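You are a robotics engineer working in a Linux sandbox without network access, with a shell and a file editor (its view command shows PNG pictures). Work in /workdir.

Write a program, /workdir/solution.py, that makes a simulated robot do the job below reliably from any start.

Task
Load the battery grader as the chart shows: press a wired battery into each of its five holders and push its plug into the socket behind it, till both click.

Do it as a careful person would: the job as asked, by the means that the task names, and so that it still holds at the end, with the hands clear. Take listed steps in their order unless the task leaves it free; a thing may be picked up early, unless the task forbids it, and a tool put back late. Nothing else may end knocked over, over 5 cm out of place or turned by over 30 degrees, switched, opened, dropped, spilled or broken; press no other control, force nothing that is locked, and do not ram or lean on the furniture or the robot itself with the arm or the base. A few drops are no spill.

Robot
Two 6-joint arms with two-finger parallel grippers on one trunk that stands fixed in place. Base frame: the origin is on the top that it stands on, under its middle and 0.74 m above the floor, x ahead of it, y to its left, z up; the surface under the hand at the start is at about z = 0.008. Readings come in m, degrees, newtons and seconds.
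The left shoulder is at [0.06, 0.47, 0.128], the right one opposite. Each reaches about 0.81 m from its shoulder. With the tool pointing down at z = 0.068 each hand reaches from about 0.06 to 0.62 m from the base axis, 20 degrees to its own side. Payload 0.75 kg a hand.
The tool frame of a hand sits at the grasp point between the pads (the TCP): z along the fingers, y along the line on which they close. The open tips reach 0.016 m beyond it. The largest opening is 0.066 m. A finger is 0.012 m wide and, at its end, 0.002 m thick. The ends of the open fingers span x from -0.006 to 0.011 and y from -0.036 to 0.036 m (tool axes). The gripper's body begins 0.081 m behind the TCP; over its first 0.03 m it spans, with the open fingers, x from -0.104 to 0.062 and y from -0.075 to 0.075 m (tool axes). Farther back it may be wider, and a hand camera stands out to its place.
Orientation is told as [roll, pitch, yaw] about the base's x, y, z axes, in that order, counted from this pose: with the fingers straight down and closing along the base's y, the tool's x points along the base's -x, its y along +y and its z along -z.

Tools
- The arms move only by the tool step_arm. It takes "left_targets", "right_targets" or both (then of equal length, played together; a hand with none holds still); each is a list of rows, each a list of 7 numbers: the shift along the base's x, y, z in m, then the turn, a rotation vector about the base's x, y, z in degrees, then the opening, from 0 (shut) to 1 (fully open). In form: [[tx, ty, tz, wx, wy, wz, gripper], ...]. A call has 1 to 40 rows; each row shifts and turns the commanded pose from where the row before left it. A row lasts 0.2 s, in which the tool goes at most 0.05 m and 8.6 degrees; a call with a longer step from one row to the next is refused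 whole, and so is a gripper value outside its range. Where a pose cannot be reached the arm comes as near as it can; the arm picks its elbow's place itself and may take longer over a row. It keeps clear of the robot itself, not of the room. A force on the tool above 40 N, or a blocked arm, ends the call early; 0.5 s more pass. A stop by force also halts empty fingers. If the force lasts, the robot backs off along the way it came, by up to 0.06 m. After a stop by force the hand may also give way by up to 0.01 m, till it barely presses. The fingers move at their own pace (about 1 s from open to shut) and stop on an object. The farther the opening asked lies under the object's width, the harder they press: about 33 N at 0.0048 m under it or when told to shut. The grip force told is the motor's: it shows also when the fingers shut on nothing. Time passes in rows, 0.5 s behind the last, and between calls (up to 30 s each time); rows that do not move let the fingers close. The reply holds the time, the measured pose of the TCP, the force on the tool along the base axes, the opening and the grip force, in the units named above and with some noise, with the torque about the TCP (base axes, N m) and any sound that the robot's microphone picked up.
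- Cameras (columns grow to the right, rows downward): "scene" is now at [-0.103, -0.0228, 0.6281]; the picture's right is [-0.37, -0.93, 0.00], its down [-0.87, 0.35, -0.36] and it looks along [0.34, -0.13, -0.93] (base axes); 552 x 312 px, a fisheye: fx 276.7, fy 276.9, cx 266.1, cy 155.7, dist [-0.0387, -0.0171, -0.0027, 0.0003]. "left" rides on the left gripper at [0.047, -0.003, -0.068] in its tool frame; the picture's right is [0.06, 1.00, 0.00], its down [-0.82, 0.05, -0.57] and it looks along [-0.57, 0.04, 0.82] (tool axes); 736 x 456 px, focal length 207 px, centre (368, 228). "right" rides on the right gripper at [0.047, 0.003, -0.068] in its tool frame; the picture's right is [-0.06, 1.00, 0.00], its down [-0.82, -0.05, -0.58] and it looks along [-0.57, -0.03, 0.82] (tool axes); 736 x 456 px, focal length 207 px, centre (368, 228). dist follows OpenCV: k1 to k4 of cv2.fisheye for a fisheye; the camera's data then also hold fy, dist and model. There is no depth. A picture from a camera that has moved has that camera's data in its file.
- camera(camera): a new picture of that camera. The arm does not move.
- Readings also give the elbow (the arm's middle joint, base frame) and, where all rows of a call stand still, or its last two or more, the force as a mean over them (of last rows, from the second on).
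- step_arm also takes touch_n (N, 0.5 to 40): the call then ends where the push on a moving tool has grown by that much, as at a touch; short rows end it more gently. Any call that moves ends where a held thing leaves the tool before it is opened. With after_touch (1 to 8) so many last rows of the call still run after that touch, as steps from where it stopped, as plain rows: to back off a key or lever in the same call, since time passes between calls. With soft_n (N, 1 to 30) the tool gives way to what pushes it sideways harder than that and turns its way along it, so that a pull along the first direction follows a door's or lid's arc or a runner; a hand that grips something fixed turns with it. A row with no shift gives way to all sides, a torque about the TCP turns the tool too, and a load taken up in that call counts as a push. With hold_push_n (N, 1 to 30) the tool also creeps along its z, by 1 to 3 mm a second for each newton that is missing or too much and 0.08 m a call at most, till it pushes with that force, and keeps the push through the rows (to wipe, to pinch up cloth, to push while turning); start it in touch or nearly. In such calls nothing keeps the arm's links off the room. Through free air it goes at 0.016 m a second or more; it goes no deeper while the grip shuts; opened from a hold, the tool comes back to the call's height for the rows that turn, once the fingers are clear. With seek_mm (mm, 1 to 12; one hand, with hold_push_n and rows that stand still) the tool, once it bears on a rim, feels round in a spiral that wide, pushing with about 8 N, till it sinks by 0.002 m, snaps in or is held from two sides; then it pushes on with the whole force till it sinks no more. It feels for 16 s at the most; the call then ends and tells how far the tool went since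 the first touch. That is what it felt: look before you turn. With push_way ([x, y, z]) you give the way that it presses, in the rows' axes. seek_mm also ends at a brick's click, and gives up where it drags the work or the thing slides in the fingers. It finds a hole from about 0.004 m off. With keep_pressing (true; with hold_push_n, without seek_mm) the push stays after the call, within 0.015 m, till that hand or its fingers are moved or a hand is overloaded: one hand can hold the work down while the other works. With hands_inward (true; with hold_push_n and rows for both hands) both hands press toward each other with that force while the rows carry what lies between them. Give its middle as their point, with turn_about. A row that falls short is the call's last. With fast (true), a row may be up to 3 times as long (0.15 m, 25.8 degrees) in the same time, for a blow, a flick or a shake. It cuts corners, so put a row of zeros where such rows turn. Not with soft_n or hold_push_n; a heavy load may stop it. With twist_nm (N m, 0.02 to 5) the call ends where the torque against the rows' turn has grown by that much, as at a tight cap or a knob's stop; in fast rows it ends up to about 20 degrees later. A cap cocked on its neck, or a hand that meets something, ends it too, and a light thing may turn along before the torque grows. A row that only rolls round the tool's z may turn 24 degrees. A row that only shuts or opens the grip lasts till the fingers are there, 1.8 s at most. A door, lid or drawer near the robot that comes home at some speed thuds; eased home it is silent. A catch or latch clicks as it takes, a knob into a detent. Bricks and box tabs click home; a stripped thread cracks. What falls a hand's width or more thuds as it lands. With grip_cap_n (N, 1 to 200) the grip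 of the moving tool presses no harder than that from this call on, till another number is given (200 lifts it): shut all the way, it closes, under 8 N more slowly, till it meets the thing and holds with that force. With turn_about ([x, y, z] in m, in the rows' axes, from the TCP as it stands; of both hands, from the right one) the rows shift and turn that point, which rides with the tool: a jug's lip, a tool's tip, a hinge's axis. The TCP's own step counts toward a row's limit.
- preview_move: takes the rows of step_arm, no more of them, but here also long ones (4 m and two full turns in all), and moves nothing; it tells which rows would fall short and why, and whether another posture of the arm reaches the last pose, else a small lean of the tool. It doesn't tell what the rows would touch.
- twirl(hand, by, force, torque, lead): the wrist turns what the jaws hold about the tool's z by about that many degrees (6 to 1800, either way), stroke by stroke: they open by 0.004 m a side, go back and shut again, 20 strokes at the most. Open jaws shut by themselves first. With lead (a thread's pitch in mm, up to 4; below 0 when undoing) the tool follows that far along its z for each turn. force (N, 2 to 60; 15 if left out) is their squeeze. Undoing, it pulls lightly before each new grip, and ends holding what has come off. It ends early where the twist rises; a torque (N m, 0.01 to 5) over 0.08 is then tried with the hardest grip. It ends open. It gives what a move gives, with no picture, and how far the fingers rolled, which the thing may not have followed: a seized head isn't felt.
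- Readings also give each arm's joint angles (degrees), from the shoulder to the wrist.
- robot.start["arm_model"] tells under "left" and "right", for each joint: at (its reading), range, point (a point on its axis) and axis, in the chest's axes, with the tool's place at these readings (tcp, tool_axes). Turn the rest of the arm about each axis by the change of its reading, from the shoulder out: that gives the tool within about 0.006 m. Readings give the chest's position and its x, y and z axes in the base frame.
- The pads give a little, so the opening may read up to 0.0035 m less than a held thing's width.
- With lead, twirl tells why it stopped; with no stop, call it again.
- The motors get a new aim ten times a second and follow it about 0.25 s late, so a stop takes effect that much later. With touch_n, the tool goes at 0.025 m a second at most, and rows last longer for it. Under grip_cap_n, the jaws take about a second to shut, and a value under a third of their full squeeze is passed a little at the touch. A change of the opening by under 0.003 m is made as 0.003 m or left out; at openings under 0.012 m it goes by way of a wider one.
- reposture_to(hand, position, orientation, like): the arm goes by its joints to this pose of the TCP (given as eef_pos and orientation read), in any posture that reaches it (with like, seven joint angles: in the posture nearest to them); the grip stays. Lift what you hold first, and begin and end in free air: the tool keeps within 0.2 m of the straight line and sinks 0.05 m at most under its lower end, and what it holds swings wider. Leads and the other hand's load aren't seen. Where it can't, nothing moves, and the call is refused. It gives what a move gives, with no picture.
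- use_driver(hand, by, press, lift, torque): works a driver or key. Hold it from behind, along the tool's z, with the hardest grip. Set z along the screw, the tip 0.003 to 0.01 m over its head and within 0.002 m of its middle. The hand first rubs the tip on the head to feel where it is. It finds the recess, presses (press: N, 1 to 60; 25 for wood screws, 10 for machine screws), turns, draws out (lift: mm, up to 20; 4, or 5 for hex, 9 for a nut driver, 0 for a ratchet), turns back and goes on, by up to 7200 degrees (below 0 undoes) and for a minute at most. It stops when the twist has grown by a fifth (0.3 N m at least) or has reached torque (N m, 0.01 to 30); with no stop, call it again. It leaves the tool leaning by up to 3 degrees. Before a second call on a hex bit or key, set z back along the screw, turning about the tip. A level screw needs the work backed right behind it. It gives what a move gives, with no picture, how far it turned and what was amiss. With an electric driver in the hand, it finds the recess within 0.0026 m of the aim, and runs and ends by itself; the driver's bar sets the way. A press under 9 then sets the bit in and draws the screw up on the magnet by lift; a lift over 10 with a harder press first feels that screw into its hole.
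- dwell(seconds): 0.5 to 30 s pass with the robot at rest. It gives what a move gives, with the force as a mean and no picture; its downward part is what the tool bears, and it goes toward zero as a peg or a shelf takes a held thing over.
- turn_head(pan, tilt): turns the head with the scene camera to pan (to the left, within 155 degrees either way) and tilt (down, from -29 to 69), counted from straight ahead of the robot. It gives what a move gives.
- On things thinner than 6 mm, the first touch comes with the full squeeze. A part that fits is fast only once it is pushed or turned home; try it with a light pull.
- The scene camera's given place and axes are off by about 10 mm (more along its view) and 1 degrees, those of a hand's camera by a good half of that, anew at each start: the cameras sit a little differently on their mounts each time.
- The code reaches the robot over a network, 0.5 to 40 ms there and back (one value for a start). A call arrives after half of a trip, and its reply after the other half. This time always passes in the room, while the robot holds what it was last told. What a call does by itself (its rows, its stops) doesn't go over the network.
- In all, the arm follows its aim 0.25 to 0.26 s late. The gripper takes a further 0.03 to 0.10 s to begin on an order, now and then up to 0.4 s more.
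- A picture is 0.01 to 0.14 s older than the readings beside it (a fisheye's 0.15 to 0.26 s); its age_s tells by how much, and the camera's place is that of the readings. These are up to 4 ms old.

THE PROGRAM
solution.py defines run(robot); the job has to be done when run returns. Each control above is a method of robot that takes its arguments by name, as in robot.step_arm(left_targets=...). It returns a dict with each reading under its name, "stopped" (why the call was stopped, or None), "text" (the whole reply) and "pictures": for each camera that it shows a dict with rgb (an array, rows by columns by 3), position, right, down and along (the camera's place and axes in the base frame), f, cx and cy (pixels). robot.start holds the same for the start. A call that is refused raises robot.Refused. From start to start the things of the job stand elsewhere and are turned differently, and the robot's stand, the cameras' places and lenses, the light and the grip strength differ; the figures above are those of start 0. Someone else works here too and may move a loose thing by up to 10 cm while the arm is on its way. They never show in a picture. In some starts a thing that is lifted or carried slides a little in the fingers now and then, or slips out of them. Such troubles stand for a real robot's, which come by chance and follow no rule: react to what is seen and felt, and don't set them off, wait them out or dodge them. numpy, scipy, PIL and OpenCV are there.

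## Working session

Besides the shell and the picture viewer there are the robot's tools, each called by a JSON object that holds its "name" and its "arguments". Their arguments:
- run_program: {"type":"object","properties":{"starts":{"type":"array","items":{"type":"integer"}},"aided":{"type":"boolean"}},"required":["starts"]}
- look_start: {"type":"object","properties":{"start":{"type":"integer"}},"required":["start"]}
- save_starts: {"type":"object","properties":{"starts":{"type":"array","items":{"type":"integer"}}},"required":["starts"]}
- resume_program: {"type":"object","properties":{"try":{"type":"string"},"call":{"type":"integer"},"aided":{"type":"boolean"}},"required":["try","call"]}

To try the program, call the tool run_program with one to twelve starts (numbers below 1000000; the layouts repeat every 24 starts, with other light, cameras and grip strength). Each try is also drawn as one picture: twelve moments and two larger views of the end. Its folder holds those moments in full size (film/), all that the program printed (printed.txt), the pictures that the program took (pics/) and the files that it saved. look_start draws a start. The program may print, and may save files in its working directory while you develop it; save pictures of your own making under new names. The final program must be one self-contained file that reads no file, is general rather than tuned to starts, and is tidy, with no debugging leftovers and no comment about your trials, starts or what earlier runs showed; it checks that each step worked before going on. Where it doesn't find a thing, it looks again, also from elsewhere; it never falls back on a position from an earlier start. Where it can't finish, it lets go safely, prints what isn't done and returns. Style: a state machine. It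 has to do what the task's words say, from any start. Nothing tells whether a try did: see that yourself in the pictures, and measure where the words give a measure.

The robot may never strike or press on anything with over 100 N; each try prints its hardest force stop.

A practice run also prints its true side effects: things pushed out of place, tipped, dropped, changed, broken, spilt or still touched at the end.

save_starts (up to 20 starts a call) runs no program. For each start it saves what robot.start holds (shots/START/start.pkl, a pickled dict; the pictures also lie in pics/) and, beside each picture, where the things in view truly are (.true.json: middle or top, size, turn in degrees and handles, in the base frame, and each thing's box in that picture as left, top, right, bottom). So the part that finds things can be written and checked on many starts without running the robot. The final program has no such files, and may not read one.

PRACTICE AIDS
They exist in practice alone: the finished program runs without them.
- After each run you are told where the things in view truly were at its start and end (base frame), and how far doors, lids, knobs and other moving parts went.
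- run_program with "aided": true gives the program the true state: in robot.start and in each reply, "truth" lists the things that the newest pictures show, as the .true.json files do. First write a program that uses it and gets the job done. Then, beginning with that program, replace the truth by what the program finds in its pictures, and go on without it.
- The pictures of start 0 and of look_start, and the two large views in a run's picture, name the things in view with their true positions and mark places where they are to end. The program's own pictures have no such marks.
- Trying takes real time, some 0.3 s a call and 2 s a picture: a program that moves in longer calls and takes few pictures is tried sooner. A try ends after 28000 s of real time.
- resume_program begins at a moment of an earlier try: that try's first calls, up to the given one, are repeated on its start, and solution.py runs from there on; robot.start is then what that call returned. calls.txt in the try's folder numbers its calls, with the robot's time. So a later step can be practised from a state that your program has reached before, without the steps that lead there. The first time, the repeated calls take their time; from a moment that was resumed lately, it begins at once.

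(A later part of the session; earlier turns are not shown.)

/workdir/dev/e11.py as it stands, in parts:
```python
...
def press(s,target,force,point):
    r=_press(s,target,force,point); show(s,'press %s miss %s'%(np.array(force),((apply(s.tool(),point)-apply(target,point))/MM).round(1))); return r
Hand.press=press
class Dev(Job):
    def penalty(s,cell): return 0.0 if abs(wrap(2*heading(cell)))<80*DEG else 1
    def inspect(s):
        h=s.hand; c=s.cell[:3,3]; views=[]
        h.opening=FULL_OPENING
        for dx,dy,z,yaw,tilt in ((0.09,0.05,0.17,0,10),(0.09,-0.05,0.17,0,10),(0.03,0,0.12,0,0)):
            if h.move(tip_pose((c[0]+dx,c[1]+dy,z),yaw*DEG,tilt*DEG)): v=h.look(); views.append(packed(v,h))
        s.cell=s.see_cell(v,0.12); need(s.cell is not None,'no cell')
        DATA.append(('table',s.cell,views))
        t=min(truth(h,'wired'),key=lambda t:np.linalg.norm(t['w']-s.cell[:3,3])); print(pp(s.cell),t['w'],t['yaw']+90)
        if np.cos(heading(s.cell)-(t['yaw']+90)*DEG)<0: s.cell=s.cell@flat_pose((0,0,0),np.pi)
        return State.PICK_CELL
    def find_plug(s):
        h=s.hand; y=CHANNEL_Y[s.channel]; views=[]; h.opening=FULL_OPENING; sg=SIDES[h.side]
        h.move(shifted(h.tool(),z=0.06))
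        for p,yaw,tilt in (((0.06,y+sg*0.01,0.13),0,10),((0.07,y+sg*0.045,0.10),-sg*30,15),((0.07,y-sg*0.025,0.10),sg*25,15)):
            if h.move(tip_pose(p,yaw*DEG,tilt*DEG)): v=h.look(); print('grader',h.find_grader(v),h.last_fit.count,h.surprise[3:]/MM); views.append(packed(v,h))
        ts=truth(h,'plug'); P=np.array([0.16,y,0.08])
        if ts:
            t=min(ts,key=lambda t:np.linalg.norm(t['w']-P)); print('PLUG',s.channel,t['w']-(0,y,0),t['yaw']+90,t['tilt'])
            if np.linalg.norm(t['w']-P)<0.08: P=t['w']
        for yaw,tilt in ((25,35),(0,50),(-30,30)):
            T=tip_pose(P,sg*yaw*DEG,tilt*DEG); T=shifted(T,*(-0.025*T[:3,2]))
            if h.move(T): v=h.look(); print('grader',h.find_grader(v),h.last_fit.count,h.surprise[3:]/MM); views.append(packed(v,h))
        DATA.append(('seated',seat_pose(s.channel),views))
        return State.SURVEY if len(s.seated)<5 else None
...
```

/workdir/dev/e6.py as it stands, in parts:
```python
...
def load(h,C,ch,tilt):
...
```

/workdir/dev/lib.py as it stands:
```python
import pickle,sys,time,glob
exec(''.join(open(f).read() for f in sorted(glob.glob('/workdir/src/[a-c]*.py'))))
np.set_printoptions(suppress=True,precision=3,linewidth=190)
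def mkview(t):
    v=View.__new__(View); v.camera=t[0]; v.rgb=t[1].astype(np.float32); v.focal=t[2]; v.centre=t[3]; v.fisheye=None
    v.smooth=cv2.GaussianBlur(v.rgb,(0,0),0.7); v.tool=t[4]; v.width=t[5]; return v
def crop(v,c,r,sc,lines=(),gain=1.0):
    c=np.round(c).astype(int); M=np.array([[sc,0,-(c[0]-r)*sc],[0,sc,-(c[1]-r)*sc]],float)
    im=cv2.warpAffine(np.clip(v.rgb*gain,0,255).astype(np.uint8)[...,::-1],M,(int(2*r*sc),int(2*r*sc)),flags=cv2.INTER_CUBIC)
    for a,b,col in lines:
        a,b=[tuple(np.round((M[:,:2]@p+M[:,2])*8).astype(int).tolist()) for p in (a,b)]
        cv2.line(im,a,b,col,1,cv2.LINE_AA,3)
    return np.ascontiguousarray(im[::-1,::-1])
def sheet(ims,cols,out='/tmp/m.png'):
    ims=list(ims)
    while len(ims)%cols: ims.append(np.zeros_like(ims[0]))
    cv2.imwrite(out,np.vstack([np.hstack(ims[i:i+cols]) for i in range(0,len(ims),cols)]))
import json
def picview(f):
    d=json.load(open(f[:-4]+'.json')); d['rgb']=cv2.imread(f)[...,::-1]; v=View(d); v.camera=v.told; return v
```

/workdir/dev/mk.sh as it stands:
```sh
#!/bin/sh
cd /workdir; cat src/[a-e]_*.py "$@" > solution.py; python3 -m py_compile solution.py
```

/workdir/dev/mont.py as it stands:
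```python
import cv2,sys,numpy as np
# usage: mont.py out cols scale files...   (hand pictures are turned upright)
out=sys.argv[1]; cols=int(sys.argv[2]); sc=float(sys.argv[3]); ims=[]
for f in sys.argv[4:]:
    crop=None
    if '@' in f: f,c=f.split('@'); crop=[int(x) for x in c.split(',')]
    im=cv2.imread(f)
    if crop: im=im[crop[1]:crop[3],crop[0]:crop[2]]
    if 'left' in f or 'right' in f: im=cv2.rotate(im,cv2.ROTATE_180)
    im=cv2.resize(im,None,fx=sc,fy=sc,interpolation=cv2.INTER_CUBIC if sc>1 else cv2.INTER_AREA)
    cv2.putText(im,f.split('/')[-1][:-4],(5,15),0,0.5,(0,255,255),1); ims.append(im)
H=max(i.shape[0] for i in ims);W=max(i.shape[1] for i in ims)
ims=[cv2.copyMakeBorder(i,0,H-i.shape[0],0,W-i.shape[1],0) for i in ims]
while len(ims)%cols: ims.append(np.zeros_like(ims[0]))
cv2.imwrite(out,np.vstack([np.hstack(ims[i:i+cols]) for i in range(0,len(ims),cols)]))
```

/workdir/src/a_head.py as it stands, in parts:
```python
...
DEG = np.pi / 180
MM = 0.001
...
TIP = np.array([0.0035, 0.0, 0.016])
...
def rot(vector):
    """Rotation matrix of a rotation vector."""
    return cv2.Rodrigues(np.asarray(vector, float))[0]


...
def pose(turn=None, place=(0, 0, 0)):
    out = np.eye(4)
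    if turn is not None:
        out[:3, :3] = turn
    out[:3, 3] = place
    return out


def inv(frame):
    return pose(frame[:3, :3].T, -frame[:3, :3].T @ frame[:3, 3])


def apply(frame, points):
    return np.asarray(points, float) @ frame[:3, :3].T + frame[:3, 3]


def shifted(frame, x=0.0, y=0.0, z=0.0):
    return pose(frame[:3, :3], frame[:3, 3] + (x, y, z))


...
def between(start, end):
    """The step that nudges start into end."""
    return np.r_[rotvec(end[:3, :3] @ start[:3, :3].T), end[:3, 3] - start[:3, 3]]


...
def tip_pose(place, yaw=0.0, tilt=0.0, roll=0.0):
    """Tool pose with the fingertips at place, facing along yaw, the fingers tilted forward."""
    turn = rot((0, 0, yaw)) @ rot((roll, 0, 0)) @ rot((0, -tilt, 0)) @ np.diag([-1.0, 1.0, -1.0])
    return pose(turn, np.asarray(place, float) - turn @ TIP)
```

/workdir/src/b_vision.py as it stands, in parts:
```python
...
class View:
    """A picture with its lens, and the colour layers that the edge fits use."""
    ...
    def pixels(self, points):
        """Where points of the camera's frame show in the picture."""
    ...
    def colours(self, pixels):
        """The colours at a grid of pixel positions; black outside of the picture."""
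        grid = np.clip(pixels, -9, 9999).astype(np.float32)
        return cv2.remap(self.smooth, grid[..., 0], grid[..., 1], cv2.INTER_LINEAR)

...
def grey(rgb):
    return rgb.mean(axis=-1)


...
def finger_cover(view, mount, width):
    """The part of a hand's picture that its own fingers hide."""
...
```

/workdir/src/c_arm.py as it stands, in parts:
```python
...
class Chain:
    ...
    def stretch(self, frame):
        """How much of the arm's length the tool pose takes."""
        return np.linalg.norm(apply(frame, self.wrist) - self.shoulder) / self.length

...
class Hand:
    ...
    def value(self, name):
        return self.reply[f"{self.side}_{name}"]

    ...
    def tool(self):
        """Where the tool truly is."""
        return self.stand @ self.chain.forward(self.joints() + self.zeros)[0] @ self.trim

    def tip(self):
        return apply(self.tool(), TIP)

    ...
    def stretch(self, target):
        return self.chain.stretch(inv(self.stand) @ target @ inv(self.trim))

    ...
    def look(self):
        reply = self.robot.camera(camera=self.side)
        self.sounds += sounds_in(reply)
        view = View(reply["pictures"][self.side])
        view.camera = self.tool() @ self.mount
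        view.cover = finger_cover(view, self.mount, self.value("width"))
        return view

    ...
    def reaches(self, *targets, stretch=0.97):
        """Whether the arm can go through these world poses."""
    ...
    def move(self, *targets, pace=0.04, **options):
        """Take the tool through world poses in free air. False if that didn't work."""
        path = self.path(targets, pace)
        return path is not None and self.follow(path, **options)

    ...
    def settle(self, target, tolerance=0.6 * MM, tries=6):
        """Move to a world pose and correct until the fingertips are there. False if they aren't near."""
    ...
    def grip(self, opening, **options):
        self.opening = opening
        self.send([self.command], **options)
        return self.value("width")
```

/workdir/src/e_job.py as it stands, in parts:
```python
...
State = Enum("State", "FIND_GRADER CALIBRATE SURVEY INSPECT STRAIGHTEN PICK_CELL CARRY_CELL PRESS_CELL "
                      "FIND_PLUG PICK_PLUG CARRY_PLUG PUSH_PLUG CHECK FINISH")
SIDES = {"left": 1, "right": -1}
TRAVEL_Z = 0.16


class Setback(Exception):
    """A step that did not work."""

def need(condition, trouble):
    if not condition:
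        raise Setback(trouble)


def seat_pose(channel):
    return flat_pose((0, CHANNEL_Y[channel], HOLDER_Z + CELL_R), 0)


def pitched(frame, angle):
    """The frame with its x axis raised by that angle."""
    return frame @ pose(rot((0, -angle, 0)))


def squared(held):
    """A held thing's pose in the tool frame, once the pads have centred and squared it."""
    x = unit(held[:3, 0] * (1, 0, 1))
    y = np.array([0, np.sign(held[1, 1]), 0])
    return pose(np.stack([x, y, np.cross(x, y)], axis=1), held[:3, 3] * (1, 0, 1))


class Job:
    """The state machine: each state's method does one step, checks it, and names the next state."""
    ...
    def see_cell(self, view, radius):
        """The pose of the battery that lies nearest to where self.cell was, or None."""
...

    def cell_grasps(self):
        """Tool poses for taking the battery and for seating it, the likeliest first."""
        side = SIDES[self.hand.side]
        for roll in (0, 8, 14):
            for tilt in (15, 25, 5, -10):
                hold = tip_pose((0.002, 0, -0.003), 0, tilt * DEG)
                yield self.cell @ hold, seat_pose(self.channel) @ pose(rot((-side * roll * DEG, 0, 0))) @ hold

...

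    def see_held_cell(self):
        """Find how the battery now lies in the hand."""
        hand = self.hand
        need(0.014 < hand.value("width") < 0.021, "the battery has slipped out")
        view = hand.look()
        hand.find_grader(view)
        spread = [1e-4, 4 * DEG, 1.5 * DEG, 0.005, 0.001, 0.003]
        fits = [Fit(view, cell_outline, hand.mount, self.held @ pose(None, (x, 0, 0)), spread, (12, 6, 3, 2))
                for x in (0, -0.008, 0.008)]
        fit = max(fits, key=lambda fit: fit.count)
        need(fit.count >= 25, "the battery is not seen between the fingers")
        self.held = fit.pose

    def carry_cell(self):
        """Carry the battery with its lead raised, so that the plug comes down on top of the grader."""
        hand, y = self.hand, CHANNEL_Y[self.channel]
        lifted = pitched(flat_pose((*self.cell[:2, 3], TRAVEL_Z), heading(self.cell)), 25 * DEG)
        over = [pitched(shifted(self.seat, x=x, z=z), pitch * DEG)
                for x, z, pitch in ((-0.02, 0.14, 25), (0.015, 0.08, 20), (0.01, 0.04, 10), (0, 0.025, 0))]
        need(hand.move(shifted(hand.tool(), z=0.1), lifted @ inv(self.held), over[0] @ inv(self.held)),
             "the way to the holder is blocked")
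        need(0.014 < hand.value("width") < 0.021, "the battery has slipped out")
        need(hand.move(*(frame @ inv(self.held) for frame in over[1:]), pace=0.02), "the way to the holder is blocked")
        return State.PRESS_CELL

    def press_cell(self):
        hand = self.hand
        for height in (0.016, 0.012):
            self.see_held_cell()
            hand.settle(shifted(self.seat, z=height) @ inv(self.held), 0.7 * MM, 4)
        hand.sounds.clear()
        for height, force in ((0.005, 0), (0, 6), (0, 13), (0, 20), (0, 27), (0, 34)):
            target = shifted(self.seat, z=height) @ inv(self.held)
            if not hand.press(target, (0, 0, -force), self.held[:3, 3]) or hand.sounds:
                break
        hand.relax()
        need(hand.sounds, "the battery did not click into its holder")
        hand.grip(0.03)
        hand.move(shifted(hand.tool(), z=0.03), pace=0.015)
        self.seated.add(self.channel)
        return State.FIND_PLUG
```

{"name": "resume_program", "arguments": {"try": "020_start3", "call": 97, "aided": true}}

```text
start 3: the program ran to its end; ended at 130 s after 21 calls; force stops 0; side effects: bg cell3 is still touched; picture: runs/021_start3/film.png
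truly, at the start (base frame, m): red battery lead middle [0.471, 0.33, 0.003]; wired battery middle [0.38, 0.371, 0.009], turned -118.0 degrees; white lead plug middle [0.538, 0.287, 0.004], turned -118.0 degrees; red battery lead middle [0.402, 0.257, 0.004]; wired battery middle [0.307, 0.29, 0.009], turned -103.0 degrees; white lead plug middle [0.482, 0.248, 0.004], turned -103.0 degrees; red battery lead middle [0.359, 0.248, 0.003]; wired battery middle [0.266, 0.212, 0.009], turned -73.0 degrees; white lead plug middle [0.438, 0.263, 0.004], turned -73.0 degrees; red battery lead middle [0.424, -0.305, 0.003]; wired battery middle [0.337, -0.254, 0.009], turned -115.0 degrees; white lead plug middle [0.5, -0.33, 0.004], turned -115.0 degrees; red battery lead middle [0.3, -0.361, 0.003]; wired battery middle [0.207, -0.397, 0.009], turned -74.0 degrees; white lead plug middle [0.379, -0.347, 0.004], turned -74.0 degrees; loading chart middle [0.663, -0.049, 0.133], turned -92.0 degrees
truly, at the end (base frame, m): red battery lead middle [0.471, 0.33, 0.003]; wired battery middle [0.38, 0.371, 0.009], turned -118.0 degrees; white lead plug middle [0.538, 0.287, 0.004], turned -118.0 degrees; red battery lead middle [0.402, 0.26, 0.011]; wired battery middle [0.309, 0.296, 0.01], turned -103.0 degrees; white lead plug middle [0.481, 0.248, 0.007], turned -104.0 degrees; red battery lead middle [0.282, 0.243, 0.168]; wired battery middle [0.205, 0.21, 0.21], turned -73.0 degrees; white lead plug middle [0.322, 0.252, 0.1], turned -68.0 degrees; red battery lead middle [0.421, -0.092, 0.017]; wired battery middle [0.331, -0.096, 0.022], turned -90.0 degrees; white lead plug middle [0.447, -0.034, 0.015], turned -10.0 degrees; wired battery middle [0.207, -0.397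, 0.009], turned -74.0 degrees; loading chart middle [0.663, -0.049, 0.133], turned -92.0 degrees
4
0.11
     red battery lead [0.471, 0.33, 0.003] None None
     wired battery [0.38, 0.371, 0.009] -118.0 0
     red battery lead [0.402, 0.261, 0.012] None None
     wired battery [0.309, 0.296, 0.01] -103.0 40
     white lead plug [0.481, 0.249, 0.007] -104.0 90
     red battery lead [0.343, 0.241, 0.077] None None
     wired battery [0.264, 0.209, 0.117] -73.0 2
     white lead plug [0.388, 0.247, 0.012] -69.0 24
0.14
     red battery lead [0.471, 0.33, 0.003] None None
     wired battery [0.38, 0.371, 0.009] -118.0 0
     red battery lead [0.402, 0.26, 0.011] None None
     wired battery [0.309, 0.296, 0.01] -103.0 40
     white lead plug [0.481, 0.248, 0.007] -104.0 90
     red battery lead [0.339, 0.244, 0.106] None None
     wired battery [0.264, 0.212, 0.149] -73.0 2
     white lead plug [0.375, 0.253, 0.036] -67.0 18
0.17
     red battery lead [0.471, 0.33, 0.003] None None
     wired battery [0.38, 0.371, 0.009] -118.0 0
     red battery lead [0.402, 0.26, 0.011] None None
     wired battery [0.309, 0.296, 0.01] -103.0 40
     white lead plug [0.481, 0.248, 0.007] -104.0 90
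     red battery lead [0.339, 0.242, 0.135] None None
     wired battery [0.264, 0.21, 0.178] -73.0 2
     white lead plug [0.374, 0.252, 0.065] -66.0 18
0.2
     red battery lead [0.471, 0.33, 0.003] None None
     wired battery [0.38, 0.371, 0.009] -118.0 0
     red battery lead [0.402, 0.26, 0.011] None None
     wired battery [0.309, 0.296, 0.01] -103.0 40
     white lead plug [0.481, 0.248, 0.007] -104.0 90
     red battery lead [0.338, 0.243, 0.166] None None
     wired battery [0.263, 0.211, 0.209] -73.0 2
     white lead plug [0.374, 0.252, 0.095] -67.0 17
0.03
     red battery lead [0.471, 0.33, 0.003] None None
     wired battery [0.38, 0.371, 0.009] -118.0 0
     red battery lead [0.402, 0.26, 0.011] None None
     wired battery [0.309, 0.296, 0.01] -103.0 40
     white lead plug [0.481, 0.248, 0.007] -104.0 90
     red battery lead [0.312, 0.241, 0.169] None None
     wired battery [0.235, 0.21, 0.21] -74.0 2
     white lead plug [0.352, 0.25, 0.1] -68.0 21
0.06
     red battery lead [0.471, 0.33, 0.003] None None
     wired battery [0.38, 0.371, 0.009] -118.0 0
     red battery lead [0.402, 0.26, 0.011] None None
     wired battery [0.309, 0.296, 0.01] -103.0 40
     white lead plug [0.481, 0.248, 0.007] -104.0 90
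     red battery lead [0.282, 0.243, 0.168] None None
     wired battery [0.205, 0.21, 0.21] -73.0 2
     white lead plug [0.322, 0.252, 0.1] -68.0 21
```

```bash
cd /workdir && head -32 runs/021_start3/printed.txt; P=runs/021_start3/pics; ls $P | grep png | tr '\n' ' '; python3 dev/mont.py /tmp/m.png 3 1.15 $(ls $P/*_right.png | tail -10 | head -9 | sed 's/$/@170,30,570,330/')
```

```text
True
0.02
     red battery lead [0.471, 0.33, 0.003] None None
     wired battery [0.38, 0.371, 0.009] -118.0 0
     red battery lead [0.402, 0.257, 0.005] None None
     wired battery [0.307, 0.29, 0.009] -103.0 0
     white lead plug [0.482, 0.248, 0.004] -103.0 89
     red battery lead [0.357, 0.249, 0.009] None None
     wired battery [0.263, 0.215, 0.024] -73.0 1
     white lead plug [0.436, 0.262, 0.004] -74.0 90
0.05
     red battery lead [0.471, 0.33, 0.003] None None
     wired battery [0.38, 0.371, 0.009] -118.0 0
     red battery lead [0.403, 0.258, 0.009] None None
     wired battery [0.307, 0.29, 0.009] -103.0 0
     white lead plug [0.483, 0.249, 0.006] -103.0 85
     red battery lead [0.354, 0.244, 0.029] None None
     wired battery [0.265, 0.211, 0.058] -73.0 2
     white lead plug [0.428, 0.26, 0.005] -69.0 83
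0.08
     red battery lead [0.471, 0.33, 0.003] None None
     wired battery [0.38, 0.371, 0.009] -118.0 0
     red battery lead [0.402, 0.259, 0.013] None None
     wired battery [0.307, 0.29, 0.009] -103.0 0
     white lead plug [0.481, 0.251, 0.007] -99.0 80
     red battery lead [0.352, 0.241, 0.056] None None
     wired battery [0.265, 0.213, 0.09] -73.0 2
     white lead plug [0.417, 0.251, 0.009] -70.0 54
0.11
     red battery lead [0.471, 0.33, 0.003] None None
     wired battery [0.38, 0.371, 0.009] -118.0 0
     red battery lead [0.402, 0.261, 0.012] None None
119_right.png 122_right.png 124_right.png 126_right.png 129_right.png 132_right.png 134_right.png 136_right.png 138_right.png 140_right.png 
```

View /tmp/m.png

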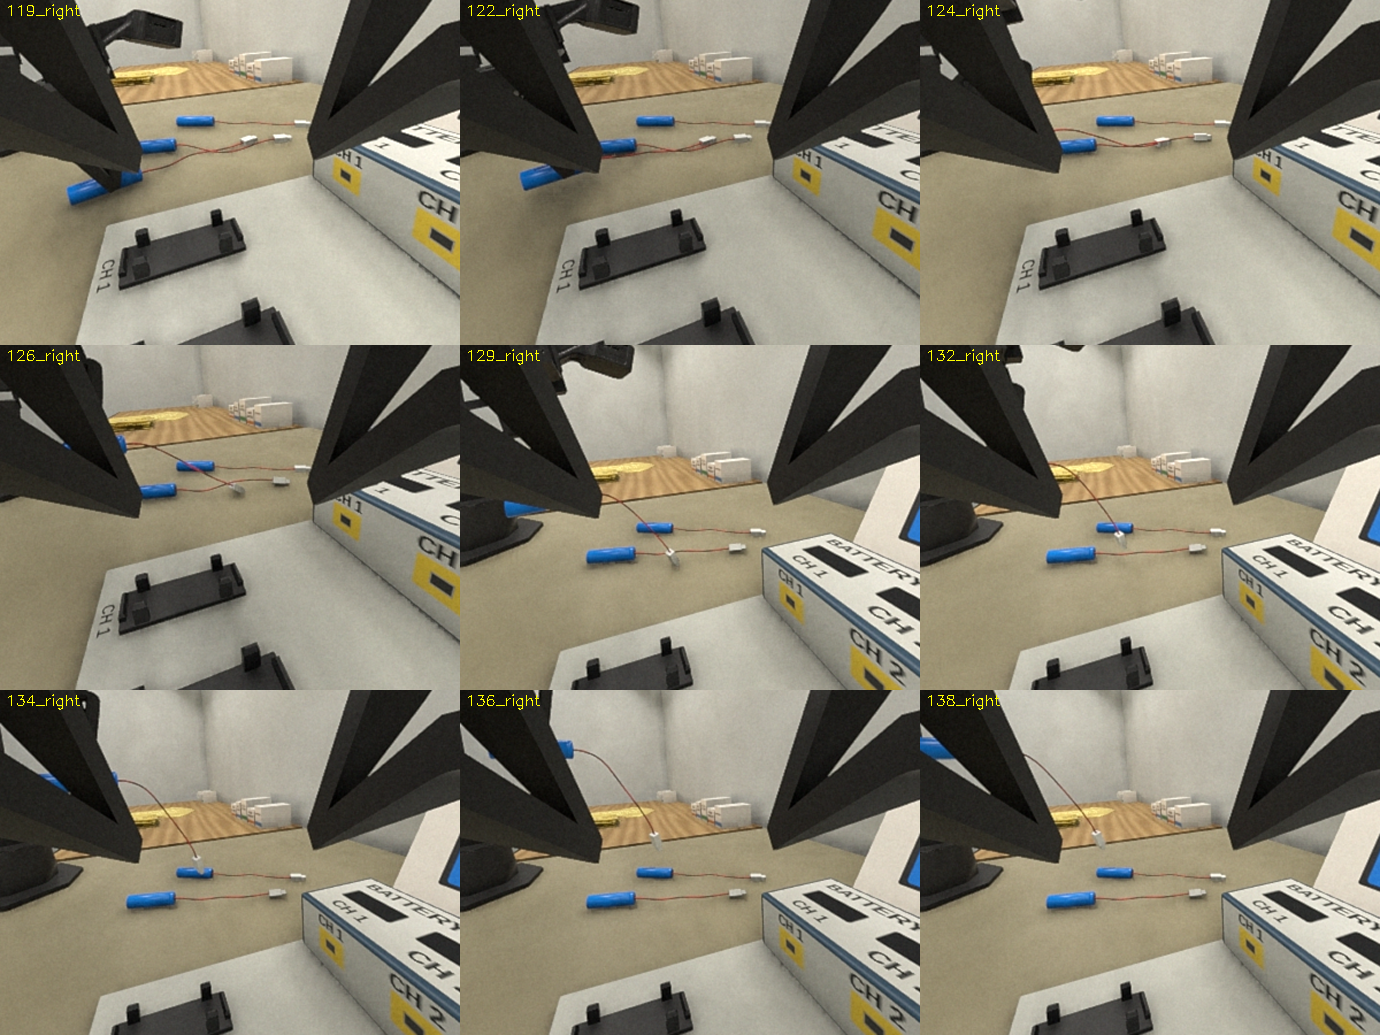

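```bash
cd /workdir && cat >> dev/lib.py <<'EOF'
def unpack(d):
    v=View.__new__(View); v.camera=d['camera']; v.rgb=cv2.imdecode(np.frombuffer(d['jpg'],np.uint8),1).astype(np.float32); v.focal=d['focal']; v.centre=d['centre']; v.fisheye=None
    v.smooth=cv2.GaussianBlur(v.rgb,(0,0),0.7); v.d=d; v.cover=finger_cover(v,d['mount'],d['width']); return v
def px(v,P): return v.pixels(apply(inv(v.camera),P))
def pp(P): return '%s %s'%((P[:3,3]/MM).round(1),Rotation.from_matrix(P[:3,:3]).as_euler('ZYX',degrees=True).round(1))
EOF
cat > /tmp/a.py <<'EOF'
exec(open('/workdir/dev/lib.py').read())
D=pickle.load(open('runs/020_start3/data.pkl','rb'))
V=[unpack(d) for k,c,vs in D if k=='seated' for d in vs]
# plane sweep for the top face: photo-consistency of x-z line
best=[]
for z0 in np.arange(0.05,0.066,0.001):
  for sl in np.arange(-5,40,2.5):
    xs=np.arange(0.128,0.17,0.001); ys=np.arange(-0.12,0.05,0.001); X,Y=np.meshgrid(xs,ys,indexing='ij')
    P=np.dstack([X,Y,z0+(X-0.1247)*np.tan(sl*DEG)]); S=[]
    for v in V:
        p=px(v,P); g=grey(v.colours(p)); c=cv2.remap(v.cover.astype(np.uint8),p[...,0].astype(np.float32),p[...,1].astype(np.float32),0,borderValue=1)>0
        g=np.where(c,np.nan,g); 
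        if np.isfinite(g).sum()>300: S.append(g/np.nanpercentile(g,80))
    best.append((np.nanmean(np.nanstd(S,axis=0)),z0,sl))
print(sorted(best)[:6])
ims=[]
_,z0,sl=min(best)
for v in (V[1],V[2],V[-5],V[-4]):
    lines=[]
    for x,col in ((0.1247,(0,255,0)),(0.185,(0,0,255))):
        z=z0+(x-0.1247)*np.tan(sl*DEG); lines.append((px(v,(x,-0.17,z)),px(v,(x,0.12,z)),col))
    ims.append(crop(v,np.array([368,250]),150,2,lines))
sheet(ims,2)
EOF
python3 /tmp/a.py 2>&1 | tail -2
```

```text
[(np.float32(0.10705946), np.float64(0.05900000000000001), np.float64(0.0)), (np.float32(0.10814421), np.float64(0.06000000000000001), np.float64(0.0)), (np.float32(0.112895854), np.float64(0.05800000000000001), np.float64(2.5)), (np.float32(0.11325479), np.float64(0.06100000000000001), np.float64(-2.5)), (np.float32(0.11533009), np.float64(0.05900000000000001), np.float64(2.5)), (np.float32(0.12227832), np.float64(0.06300000000000001), np.float64(-5.0))]
```

View /tmp/m.png

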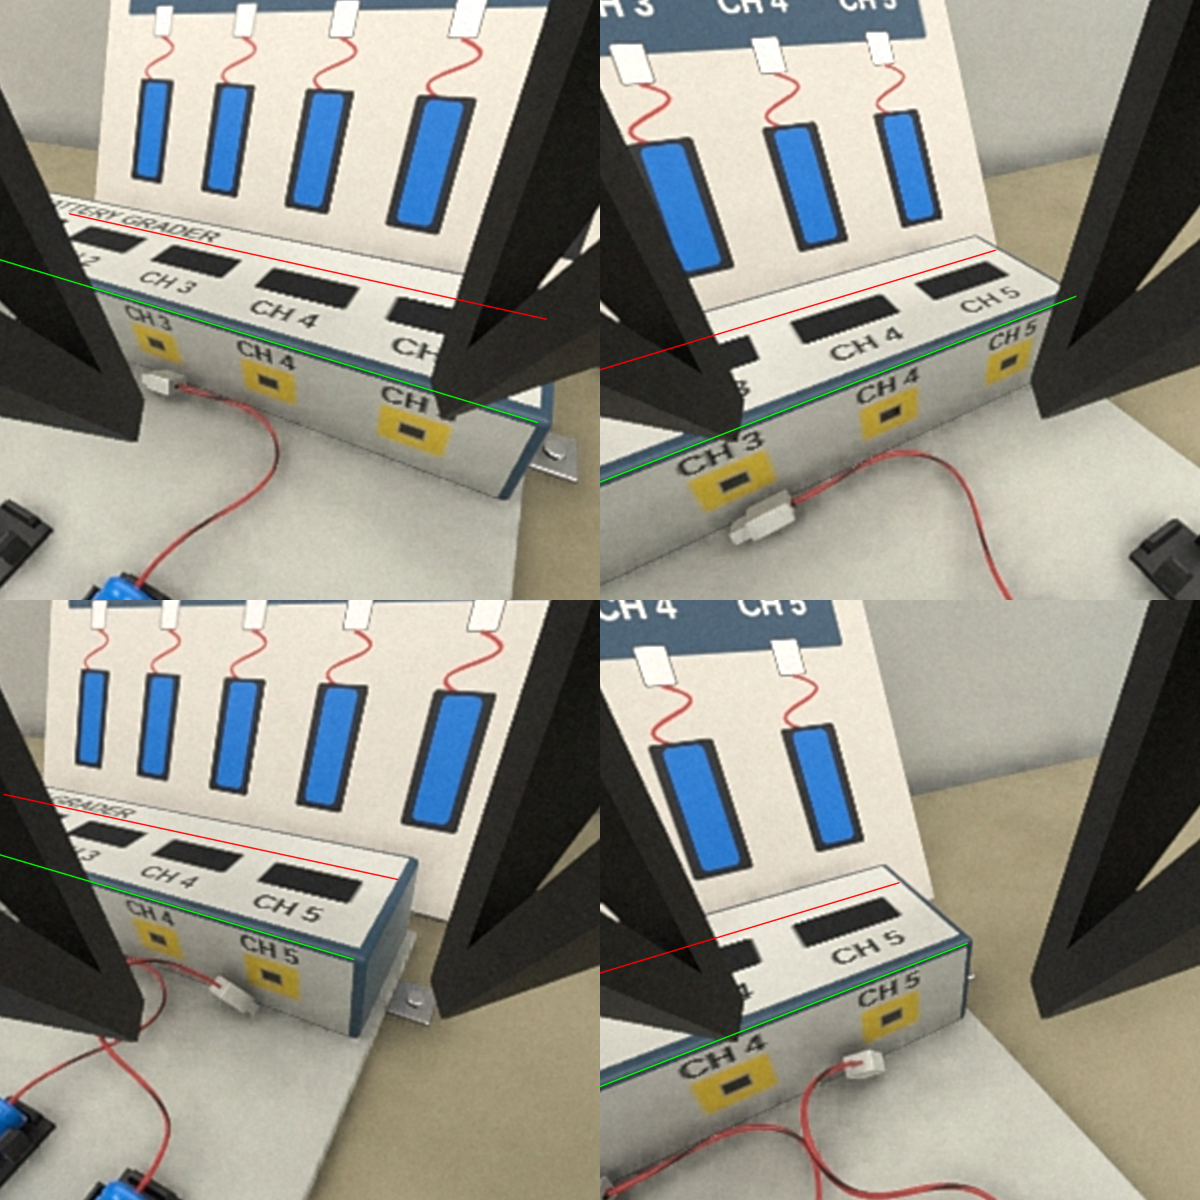

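```bash
cd /workdir && python3 - <<'EOF'
s=open('src/e_job.py').read()
a=s.index('    def cell_grasps'); b=s.index('    def see_held_cell')
s=s[:a]+'''    def holding(self, cell, held):
        """The tool pose that has the battery at `cell`, rolled about its axis as far as the reach demands."""
        tools = [cell @ pose(rot((-SIDES[self.hand.side] * roll * DEG, 0, 0))) @ inv(held) for roll in range(0, 45, 3)]
        return next((tool for tool in tools if self.hand.stretch(tool) < 0.95), tools[-1])

    def laying_path(self, held):
        """Tool poses that set the hanging plug on top of the grader and end just over the holder."""
        seat = seat_pose(self.channel)
        return [self.holding(pitched(shifted(seat, x=x, z=z), pitch * DEG), held) for x, z, pitch in LAYING]

    def pick_cell(self):
        hand = self.hand
        hand.opening = 0.04
        for tilt in (15, 25, 5, -10):
            hold = tip_pose((0.002, 0, -0.003), 0, tilt * DEG)
            grasp = self.cell @ hold
            if hand.reaches(shifted(grasp, z=0.1), grasp, shifted(grasp, z=LIFT), *self.laying_path(inv(hold)),
                            self.holding(seat_pose(self.channel), inv(hold))):
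                break
        else:
            raise Setback("the battery or its holder is out of reach")
        need(hand.move(shifted(grasp, z=0.1), shifted(grasp, z=0.04)), "the way to the battery is blocked")
        for opening in (0.034, 0.028):
            cell = self.see_cell(hand.look(), 0.02)
            need(cell is not None and np.linalg.norm(cell[:3, 3] - self.cell[:3, 3]) < 0.02
                 and cell[:3, 0] @ self.cell[:3, 0] > 0.95, "the battery is no longer where it was")
            self.cell, hand.opening = cell, opening
            hand.settle(shifted(cell @ hold, z=0.02), 1.5 * MM, 3)
        grasp = self.cell @ hold
        hand.settle(grasp, 1 * MM, 4)
        need(np.linalg.norm(hand.tip() - apply(grasp, TIP)) < 0.005, "the fingers do not get around the battery")
        need(0.014 < hand.grip(0) < 0.021, "the fingers missed the battery")
        self.held = squared(inv(hand.tool()) @ self.cell)
        return State.CARRY_CELL

'''+s[b:]
a=s.index('    def carry_cell'); b=s.index('        hand.sounds.clear()')
s=s[:a]+'''    def carry_cell(self):
        """Lift the battery until its lead hangs free of all others, and bring it over its holder."""
        hand = self.hand
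        path = self.laying_path(self.held)
        for poses, pace in (([shifted(hand.tool(), z=LIFT)], 0.012), (path[:1], 0.025), (path[1:], 0.015)):
            need(hand.move(*poses, pace=pace), "the way to the holder is blocked")
            need(0.014 < hand.value("width") < 0.021, "the battery has slipped out")
        return State.PRESS_CELL

    def press_cell(self):
        hand, seat = self.hand, seat_pose(self.channel)
        for height in (0.016, 0.012):
            self.see_held_cell()
            seated = self.holding(seat, self.held)
            hand.settle(shifted(seated, z=height), 0.7 * MM, 4)
'''+s[b:]
s=s.replace('''            target = shifted(self.seat, z=height) @ inv(self.held)
            if not hand.press(target, (0, 0, -force), self.held[:3, 3]) or hand.sounds:''','''            if not hand.press(shifted(seated, z=height), (0, 0, -force), self.held[:3, 3]) or hand.sounds:''')
s=s.replace('TRAVEL_Z = 0.16\n','''TRAVEL_Z = 0.16
LIFT = 0.19
# The battery's way down: how far behind and over its seat it is, and its pitch in degrees.
LAYING = ((0.055, 0.18, 15), (0.055, 0.15, 15), (0.028, 0.125, 15), (0.003, 0.085, 10), (-0.003, 0.045, 0), (0, 0.025, 0))
''')
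s=s.replace("spread = [1e-4, 4 * DEG, 1.5 * DEG, 0.005, 0.001, 0.003]","spread = [1e-4, 2 * DEG, 1.5 * DEG, 0.005, 0.001, 0.003]")
open('src/e_job.py','w').write(s)
s=open('dev/e11.py').read()
s=s.replace("for dx,dy,z,yaw,tilt in ((0.09,0.05,0.17,0,10),(0.09,-0.05,0.17,0,10),(0.03,0,0.12,0,0)):","for dx,dy,z,yaw,tilt in ((0.10,0.05,0.17,0,10),(0.06,-0.05,0.17,0,5)):")
s=s.replace("(((0.06,y+sg*0.01,0.13),0,10),((0.07,y+sg*0.045,0.10),-sg*30,15),((0.07,y-sg*0.025,0.10),sg*25,15))","(((0.09,y+sg*0.01,0.14),0,10),((0.10,y+sg*0.03,0.11),-sg*25,20),((0.10,y-sg*0.02,0.11),sg*20,20))")
s=s.replace("class Dev(Job):","""class Dev(Job):
    def see_held_cell(s):
        a=s.held; Job.see_held_cell(s); print('   held',(between(a,s.held)*np.r_[[1/DEG]*3,[1/MM]*3]).round(1))
""")
open('dev/e11.py','w').write(s)
EOF
dev/mk.sh dev/x_dev.py dev/e11.py
```

```text
(no output)
```

{"name": "run_program", "arguments": {"starts": [3,0], "aided": true}}

```text
start 3: the program crashed; ended at 274 s after 225 calls; force stops 0; side effects: none; picture: runs/022_start3/film.png
truly, at the start (base frame, m): red battery lead middle [0.471, 0.33, 0.003]; wired battery middle [0.38, 0.371, 0.009], turned -118.0 degrees; white lead plug middle [0.538, 0.287, 0.004], turned -118.0 degrees; red battery lead middle [0.402, 0.257, 0.004]; wired battery middle [0.307, 0.29, 0.009], turned -103.0 degrees; white lead plug middle [0.482, 0.248, 0.004], turned -103.0 degrees; red battery lead middle [0.359, 0.248, 0.003]; wired battery middle [0.266, 0.212, 0.009], turned -73.0 degrees; white lead plug middle [0.438, 0.263, 0.004], turned -73.0 degrees; red battery lead middle [0.424, -0.305, 0.003]; wired battery middle [0.337, -0.254, 0.009], turned -115.0 degrees; white lead plug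 middle [0.5, -0.33, 0.004], turned -115.0 degrees; red battery lead middle [0.3, -0.361, 0.003]; wired battery middle [0.207, -0.397, 0.009], turned -74.0 degrees; white lead plug middle [0.379, -0.347, 0.004], turned -74.0 degrees; loading chart middle [0.663, -0.049, 0.133], turned -92.0 degrees
truly, at the end (base frame, m): red battery lead middle [0.424, 0.045, 0.041]; wired battery middle [0.33, 0.036, 0.021], turned -90.0 degrees; white lead plug middle [0.491, 0.043, 0.083], turned -86.0 degrees; red battery lead middle [0.449, -0.022, 0.048]; wired battery middle [0.42, 0.066, 0.018], turned 18.0 degrees; white lead plug middle [0.466, -0.097, 0.071], turned 49.0 degrees; red battery lead middle [0.413, -0.016, 0.012]; wired battery middle [0.33, -0.03, 0.021], turned -90.0 degrees; white lead plug middle [0.448, -0.062, 0.012], turned -163.0 degrees; red battery lead middle [0.424, -0.111, 0.041]; wired battery middle [0.331, -0.096, 0.021], turned -90.0 degrees; white lead plug middle [0.491, -0.114, 0.083], turned -102.0 degrees; red battery lead middle [0.422, -0.152, 0.041]; wired battery middle [0.329, -0.162, 0.021], turned -90.0 degrees; white lead plug middle [0.489, -0.16, 0.082], turned -89.0 degrees
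w 4: the arm would meet the robot's body; short by 0.005 m and 0.0 degrees; another posture of the arm reaches t
   preview right hand would fall short: row 6 (row 6: the arm would meet the robot's body; short by 0.017 m and 0.0 degrees; another posture of the arm reaches t
CARRY_CELL 141 right 4
PRESS_CELL 144 right 4
   held [ 0.   1.5  0.1 -0.9  0.  -0.1]
   held [-0.   0.9 -0.1 -0.  -0.1 -0.4]
   press [0 0 0] miss [0.8 0.1 2.5] right tip [   1.7 -131.8   23.5] rot [ 0.2 -7.1 -0.1] F [-1.5 -1.2  5.9] w 0.0172 g 30.5 n 155
   [156] ['heard: snap']
   press [ 0  0 -6] miss [ 0.5 -0.1 -0. ] right tip [   1.3 -132.    16. ] rot [ 0.2 -7.   0.3] F [ 2.8  2.4 10.4] w 0.0172 g 29.6 n 156
FIND_PLUG 159 right 4
grader True 117 [-0.1371 -0.4172 -1.0049]
grader True 91 [-0.3162 -0.3795 -0.4257]
grader True 82 [ 0.5594 -0.6211  0.1326]
PLUG 4 [0.1605 0.0057 0.0817] 1.0 117
grader False 24 [ 0.5594 -0.6211  0.1326]
grader True 32 [-0.3201 -0.2448 -1.7475]
grader True 100 [-0.4006 -0.2092 -0.9277]
SURVEY 172 right 4
INSPECT 176 left 1
[ 49.9 402.7   6.6] [-27.8   1.9   0. ] [0.0571 0.402  0.0092] -28.0
PICK_CELL 180 left 1
CARRY_CELL 190 left 1
PRESS_CELL 193 left 1
   held [-0.  -2.3 -0.2  5.5 -0.  -1. ]
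   held [-0.  -0.3 -0.  -0.   0.  -0.1]
   press [0 0 0] miss [-0.7 -0.   2.5] left tip [ 6.9 65.9 24.5] rot [ -0.  -11.8  -0.4] F [-4.   5.7  4.9] w 0.0172 g 30.1 n 204
   [205] ['heard: snap']
   press [ 0  0 -6] miss [-0.5 -0.2  1. ] left tip [ 7.  65.7 18. ] rot [ -0.1 -11.6  -0.2] F [ 0.2 -1.7 10.8] w 0.0172 g 29.7 n 205
FIND_PLUG 208 left 1
grader True 129 [-0.8889 -0.8462  0.2502]
grader True 146 [0.1897 0.0201 0.4378]
grader True 124 [-0.6094 -0.3175  0.1972]
PLUG 1 [0.1695 0.0081 0.0832] 4.0 117
grader True 44 [ 0.0432  0.0243 -0.4071]
grader True 75 [-0.9004  0.6734 -0.4446]
grader True 81 [-0.9908 -0.2356  0.6993]
SURVEY 221 left 1
INSPECT 225 left 0
Traceback (most recent call last):
  File "solution.py", line 1015, in run
    try: state=getattr(job,state.name.lower())()
               ~~~~~~~~~~~~~~~~~~~~~~~~~~~~~~~^^
  File "solution.py", line 991, in inspect
    s.cell=s.see_cell(v,0.12); need(s.cell is not None,'no cell')
                      ^
UnboundLocalError: cannot access local variable 'v' where it is not associated with a value

start 0: the program ran to its end; ended at 294 s after 244 calls; force stops 0; side effects: none; picture: runs/022_start0/film.png
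truly, at the start (base frame, m): red battery lead middle [0.414, 0.308, 0.003]; wired battery middle [0.315, 0.32, 0.009], turned -101.0 degrees; white lead plug middle [0.491, 0.286, 0.004], turned -101.0 degrees; red battery lead middle [0.394, 0.239, 0.003]; wired battery middle [0.296, 0.263, 0.009], turned -99.0 degrees; white lead plug middle [0.474, 0.236, 0.004], turned -99.0 degrees; red battery lead middle [0.24, 0.18, 0.003]; wired battery middle [0.147, 0.142, 0.009], turned -72.0 degrees; white lead plug middle [0.318, 0.197, 0.004], turned -72.0 degrees; red battery lead middle [0.465, -0.386, 0.003]; wired battery middle [0.364, -0.386, 0.009], turned -85.0 degrees; white lead plug middle [0.543, -0.369, 0.004], turned -85.0 degrees; red battery lead middle [0.284, -0.376, 0.003]; wired battery middle [0.197, -0.326, 0.009], turned -125.0 degrees; white lead plug middle [0.344, -0.429, 0.004], turned -125.0 degrees; loading chart middle [0.658, -0.058, 0.133], turned -88.0 degrees
truly, at the end (base frame, m): red battery lead middle [0.424, 0.063, 0.042]; wired battery middle [0.331, 0.052, 0.021], turned -90.0 degrees; white lead plug middle [0.491, 0.063, 0.084], turned -83.0 degrees; red battery lead middle [0.425, -0.024, 0.042]; wired battery middle [0.331, -0.014, 0.022], turned -90.0 degrees; white lead plug middle [0.492, -0.015, 0.083], turned -92.0 degrees; red battery lead middle [0.424, -0.068, 0.041]; wired battery middle [0.331, -0.08, 0.022], turned -90.0 degrees; red battery lead middle [0.424, -0.224, 0.042]; wired battery middle [0.331, -0.212, 0.021], turned -90.0 degrees; red battery lead middle [0.425, -0.136, 0.042]; wired battery middle [0.331, -0.146, 0.021], turned -90.0 degrees; loading chart middle [0.658, -0.058, 0.133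], turned -88.0 degrees
t [  0.4 -12.7  -0.1] F [ 2.8 -0.  16.3] w 0.0172 g 32.7 n 139
FIND_PLUG 142 right 4
grader True 119 [-0.3802 -0.3452  0.0655]
grader True 73 [-0.8616 -0.6287  0.7971]
grader True 83 [0.589  0.5918 0.555 ]
PLUG 4 [ 0.1663 -0.0091  0.0832] -5.0 116
grader True 26 [ 0.6962  0.0326 -0.7165]
grader False 12 [ 0.6962  0.0326 -0.7165]
grader True 88 [-0.3414 -0.1145 -0.0135]
SURVEY 155 right 4
INSPECT 159 left 1
[-34.  344.3   6.2] [-8.6  1.1  0. ] [-0.0438  0.3387  0.0093] -9.0
PICK_CELL 163 left 1
CARRY_CELL 174 left 1
PRESS_CELL 177 left 1
   held [-0.  -3.5 -0.2  2.4 -0.2 -1.3]
   held [-0.  -0.  -0.1  0.   0.1 -0. ]
   press [0 0 0] miss [ 1.6 -0.5  3.9] left tip [ 6.5 65.6 25.5] rot [ -0.4 -11.2  -0.5] F [-1.3  0.9  2.1] w 0.0172 g 33.3 n 184
   press [ 0  0 -6] miss [ 1.7 -0.1  5.6] left tip [ 6.6 66.  22.2] rot [ -0.3 -11.5   0.1] F [-0.1  0.3 14.5] w 0.0172 g 32.8 n 185
   press [  0   0 -13] miss [ 0.9 -0.   3.4] left tip [ 5.8 66.1 20. ] rot [ -0.3 -11.3  -0.2] F [-0.3 -1.4 20.2] w 0.0172 g 33.1 n 186
   press [  0   0 -20] miss [ 0.9 -0.2  3.4] left tip [ 5.8 65.9 20. ] rot [ -0.4 -11.3  -0.4] F [-0.5 -0.9 24.6] w 0.0172 g 33.4 n 187
   [188] ['heard: snap']
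   press [  0   0 -27] miss [-0.1  0.1 -2.5] left tip [ 4.8 66.2 14.1] rot [ -0.3 -11.1  -0.5] F [ 2.5 -7.1 33.7] w 0.0175 g 32.9 n 188
FIND_PLUG 191 left 1
grader True 146 [-0.3794 -0.4108  0.9602]
PLUG 1 [ 0.1495 -0.0072  0.0833] -2.0 115
grader True 106 [-0.6098  0.1998 -0.214 ]
grader True 101 [-0.5117 -0.1021  1.0124]
SURVEY 198 left 1
INSPECT 202 left 0
[-14.6 402.3   6.3] [-11.    1.2   0. ] [-0.0245  0.3955  0.0094] -11.0
PICK_CELL 206 left 0
CARRY_CELL 217 left 0
PRESS_CELL 220 left 0
   held [-0.1 -3.5 -0.4  3.3 -0.2 -1.5]
   held [ 0.  -0.2  0.1  0.   0.   0. ]
   press [0 0 0] miss [ 0.4 -0.2  3.1] left tip [  5.9 131.9  24.4] rot [ -0.3 -10.6  -0.3] F [-0.4 -0.7  4.4] w 0.0172 g 33.2 n 226
   press [ 0  0 -6] miss [ 0.8 -0.2  4.1] left tip [  6.3 132.   20.5] rot [ -0.5 -10.9  -0.2] F [-1.9 -0.5 17.4] w 0.0172 g 33.4 n 227
   [228] ['heard: snap']
   press [  0   0 -13] miss [0.4 0.  0.6] left tip [  5.9 132.1  16.9] rot [ -0.2 -10.7  -0.3] F [-0.7 -1.2 16.8] w 0.0172 g 32.8 n 228
FIND_PLUG 231 left 0
grader True 112 [-0.6905 -0.4004  0.8691]
grader True 107 [-0.1036 -0.1779  0.3078]
grader True 88 [ 1.2244 -0.9612  1.2665]
PLUG 0 [0.1495 0.0047 0.0844] 7.0 117
grader True 29 [ 0.5285 -0.7223  0.6329]
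grader True 67 [-0.2296  0.1322 -0.1104]
grader True 118 [-0.0109 -0.311   0.9486]
```

```bash
cd /workdir && grep -E "PLUG [0-9]|held|preview|SETB" runs/022_start0/printed.txt | cut -c1-170; echo; grep -E "PLUG [0-9]|held|SETB" runs/022_start3/printed.txt | cut -c1-170; cat > dev/dshow.py <<'EOF'
exec(open('/workdir/dev/lib.py').read())
D=pickle.load(open(sys.argv[1],'rb')); ims=[]
for k,c,vs in D:
    if k!='seated': continue
    row=[]
    for d in vs:
        v=unpack(d); row.append(crop(v,px(v,(0.155,c[1,3],0.08)),55,2))
    while len(row)<6: row.append(np.zeros_like(row[0]))
    ims+=row
sheet(ims,6)
EOF
python3 dev/dshow.py runs/022_start0/data.pkl
```

```text
   held [-0.  -3.  -0.1  3.  -0.  -2.3]
   held [ 0.   0.2  0.1 -0.  -0.1  0. ]
FIND_PLUG 62 left 2
PLUG 2 [0.1464 0.0056 0.0852] 0.0 119
   held [ 0.1 -2.7  0.3  2.6 -0.  -1.9]
   held [-0.   0.3 -0.   0.   0.  -0.2]
FIND_PLUG 94 right 3
PLUG 3 [0.1668 0.0013 0.0832] 3.0 116
   held [-0.  -2.2 -0.1  2.3 -0.1 -2.4]
   held [-0.   0.1 -0.1  0.   0.  -0.1]
FIND_PLUG 142 right 4
PLUG 4 [ 0.1663 -0.0091  0.0832] -5.0 116
   held [-0.  -3.5 -0.2  2.4 -0.2 -1.3]
   held [-0.  -0.  -0.1  0.   0.1 -0. ]
FIND_PLUG 191 left 1
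PLUG 1 [ 0.1495 -0.0072  0.0833] -2.0 115
   held [-0.1 -3.5 -0.4  3.3 -0.2 -1.5]
   held [ 0.  -0.2  0.1  0.   0.   0. ]
FIND_PLUG 231 left 0
PLUG 0 [0.1495 0.0047 0.0844] 7.0 117

   held [-0.  -2.9 -0.   2.7 -0.  -1.9]
   held [-0.1  0.7 -0.3  0.   0.  -0.5]
FIND_PLUG 58 right 3
PLUG 3 [ 0.1632 -0.0062  0.083 ] -7.0 116
   held [ 0.  -3.5  0.   3.3  0.  -2.1]
   held [ 0.  -0.2  0.2 -0.  -0.   0.1]
FIND_PLUG 111 left 2
PLUG 2 [ 0.1272 -0.0308  0.0121] -73.0 90
   held [ 0.   1.5  0.1 -0.9  0.  -0.1]
   held [-0.   0.9 -0.1 -0.  -0.1 -0.4]
FIND_PLUG 159 right 4
PLUG 4 [0.1605 0.0057 0.0817] 1.0 117
   held [-0.  -2.3 -0.2  5.5 -0.  -1. ]
   held [-0.  -0.3 -0.  -0.   0.  -0.1]
FIND_PLUG 208 left 1
PLUG 1 [0.1695 0.0081 0.0832] 4.0 117
```

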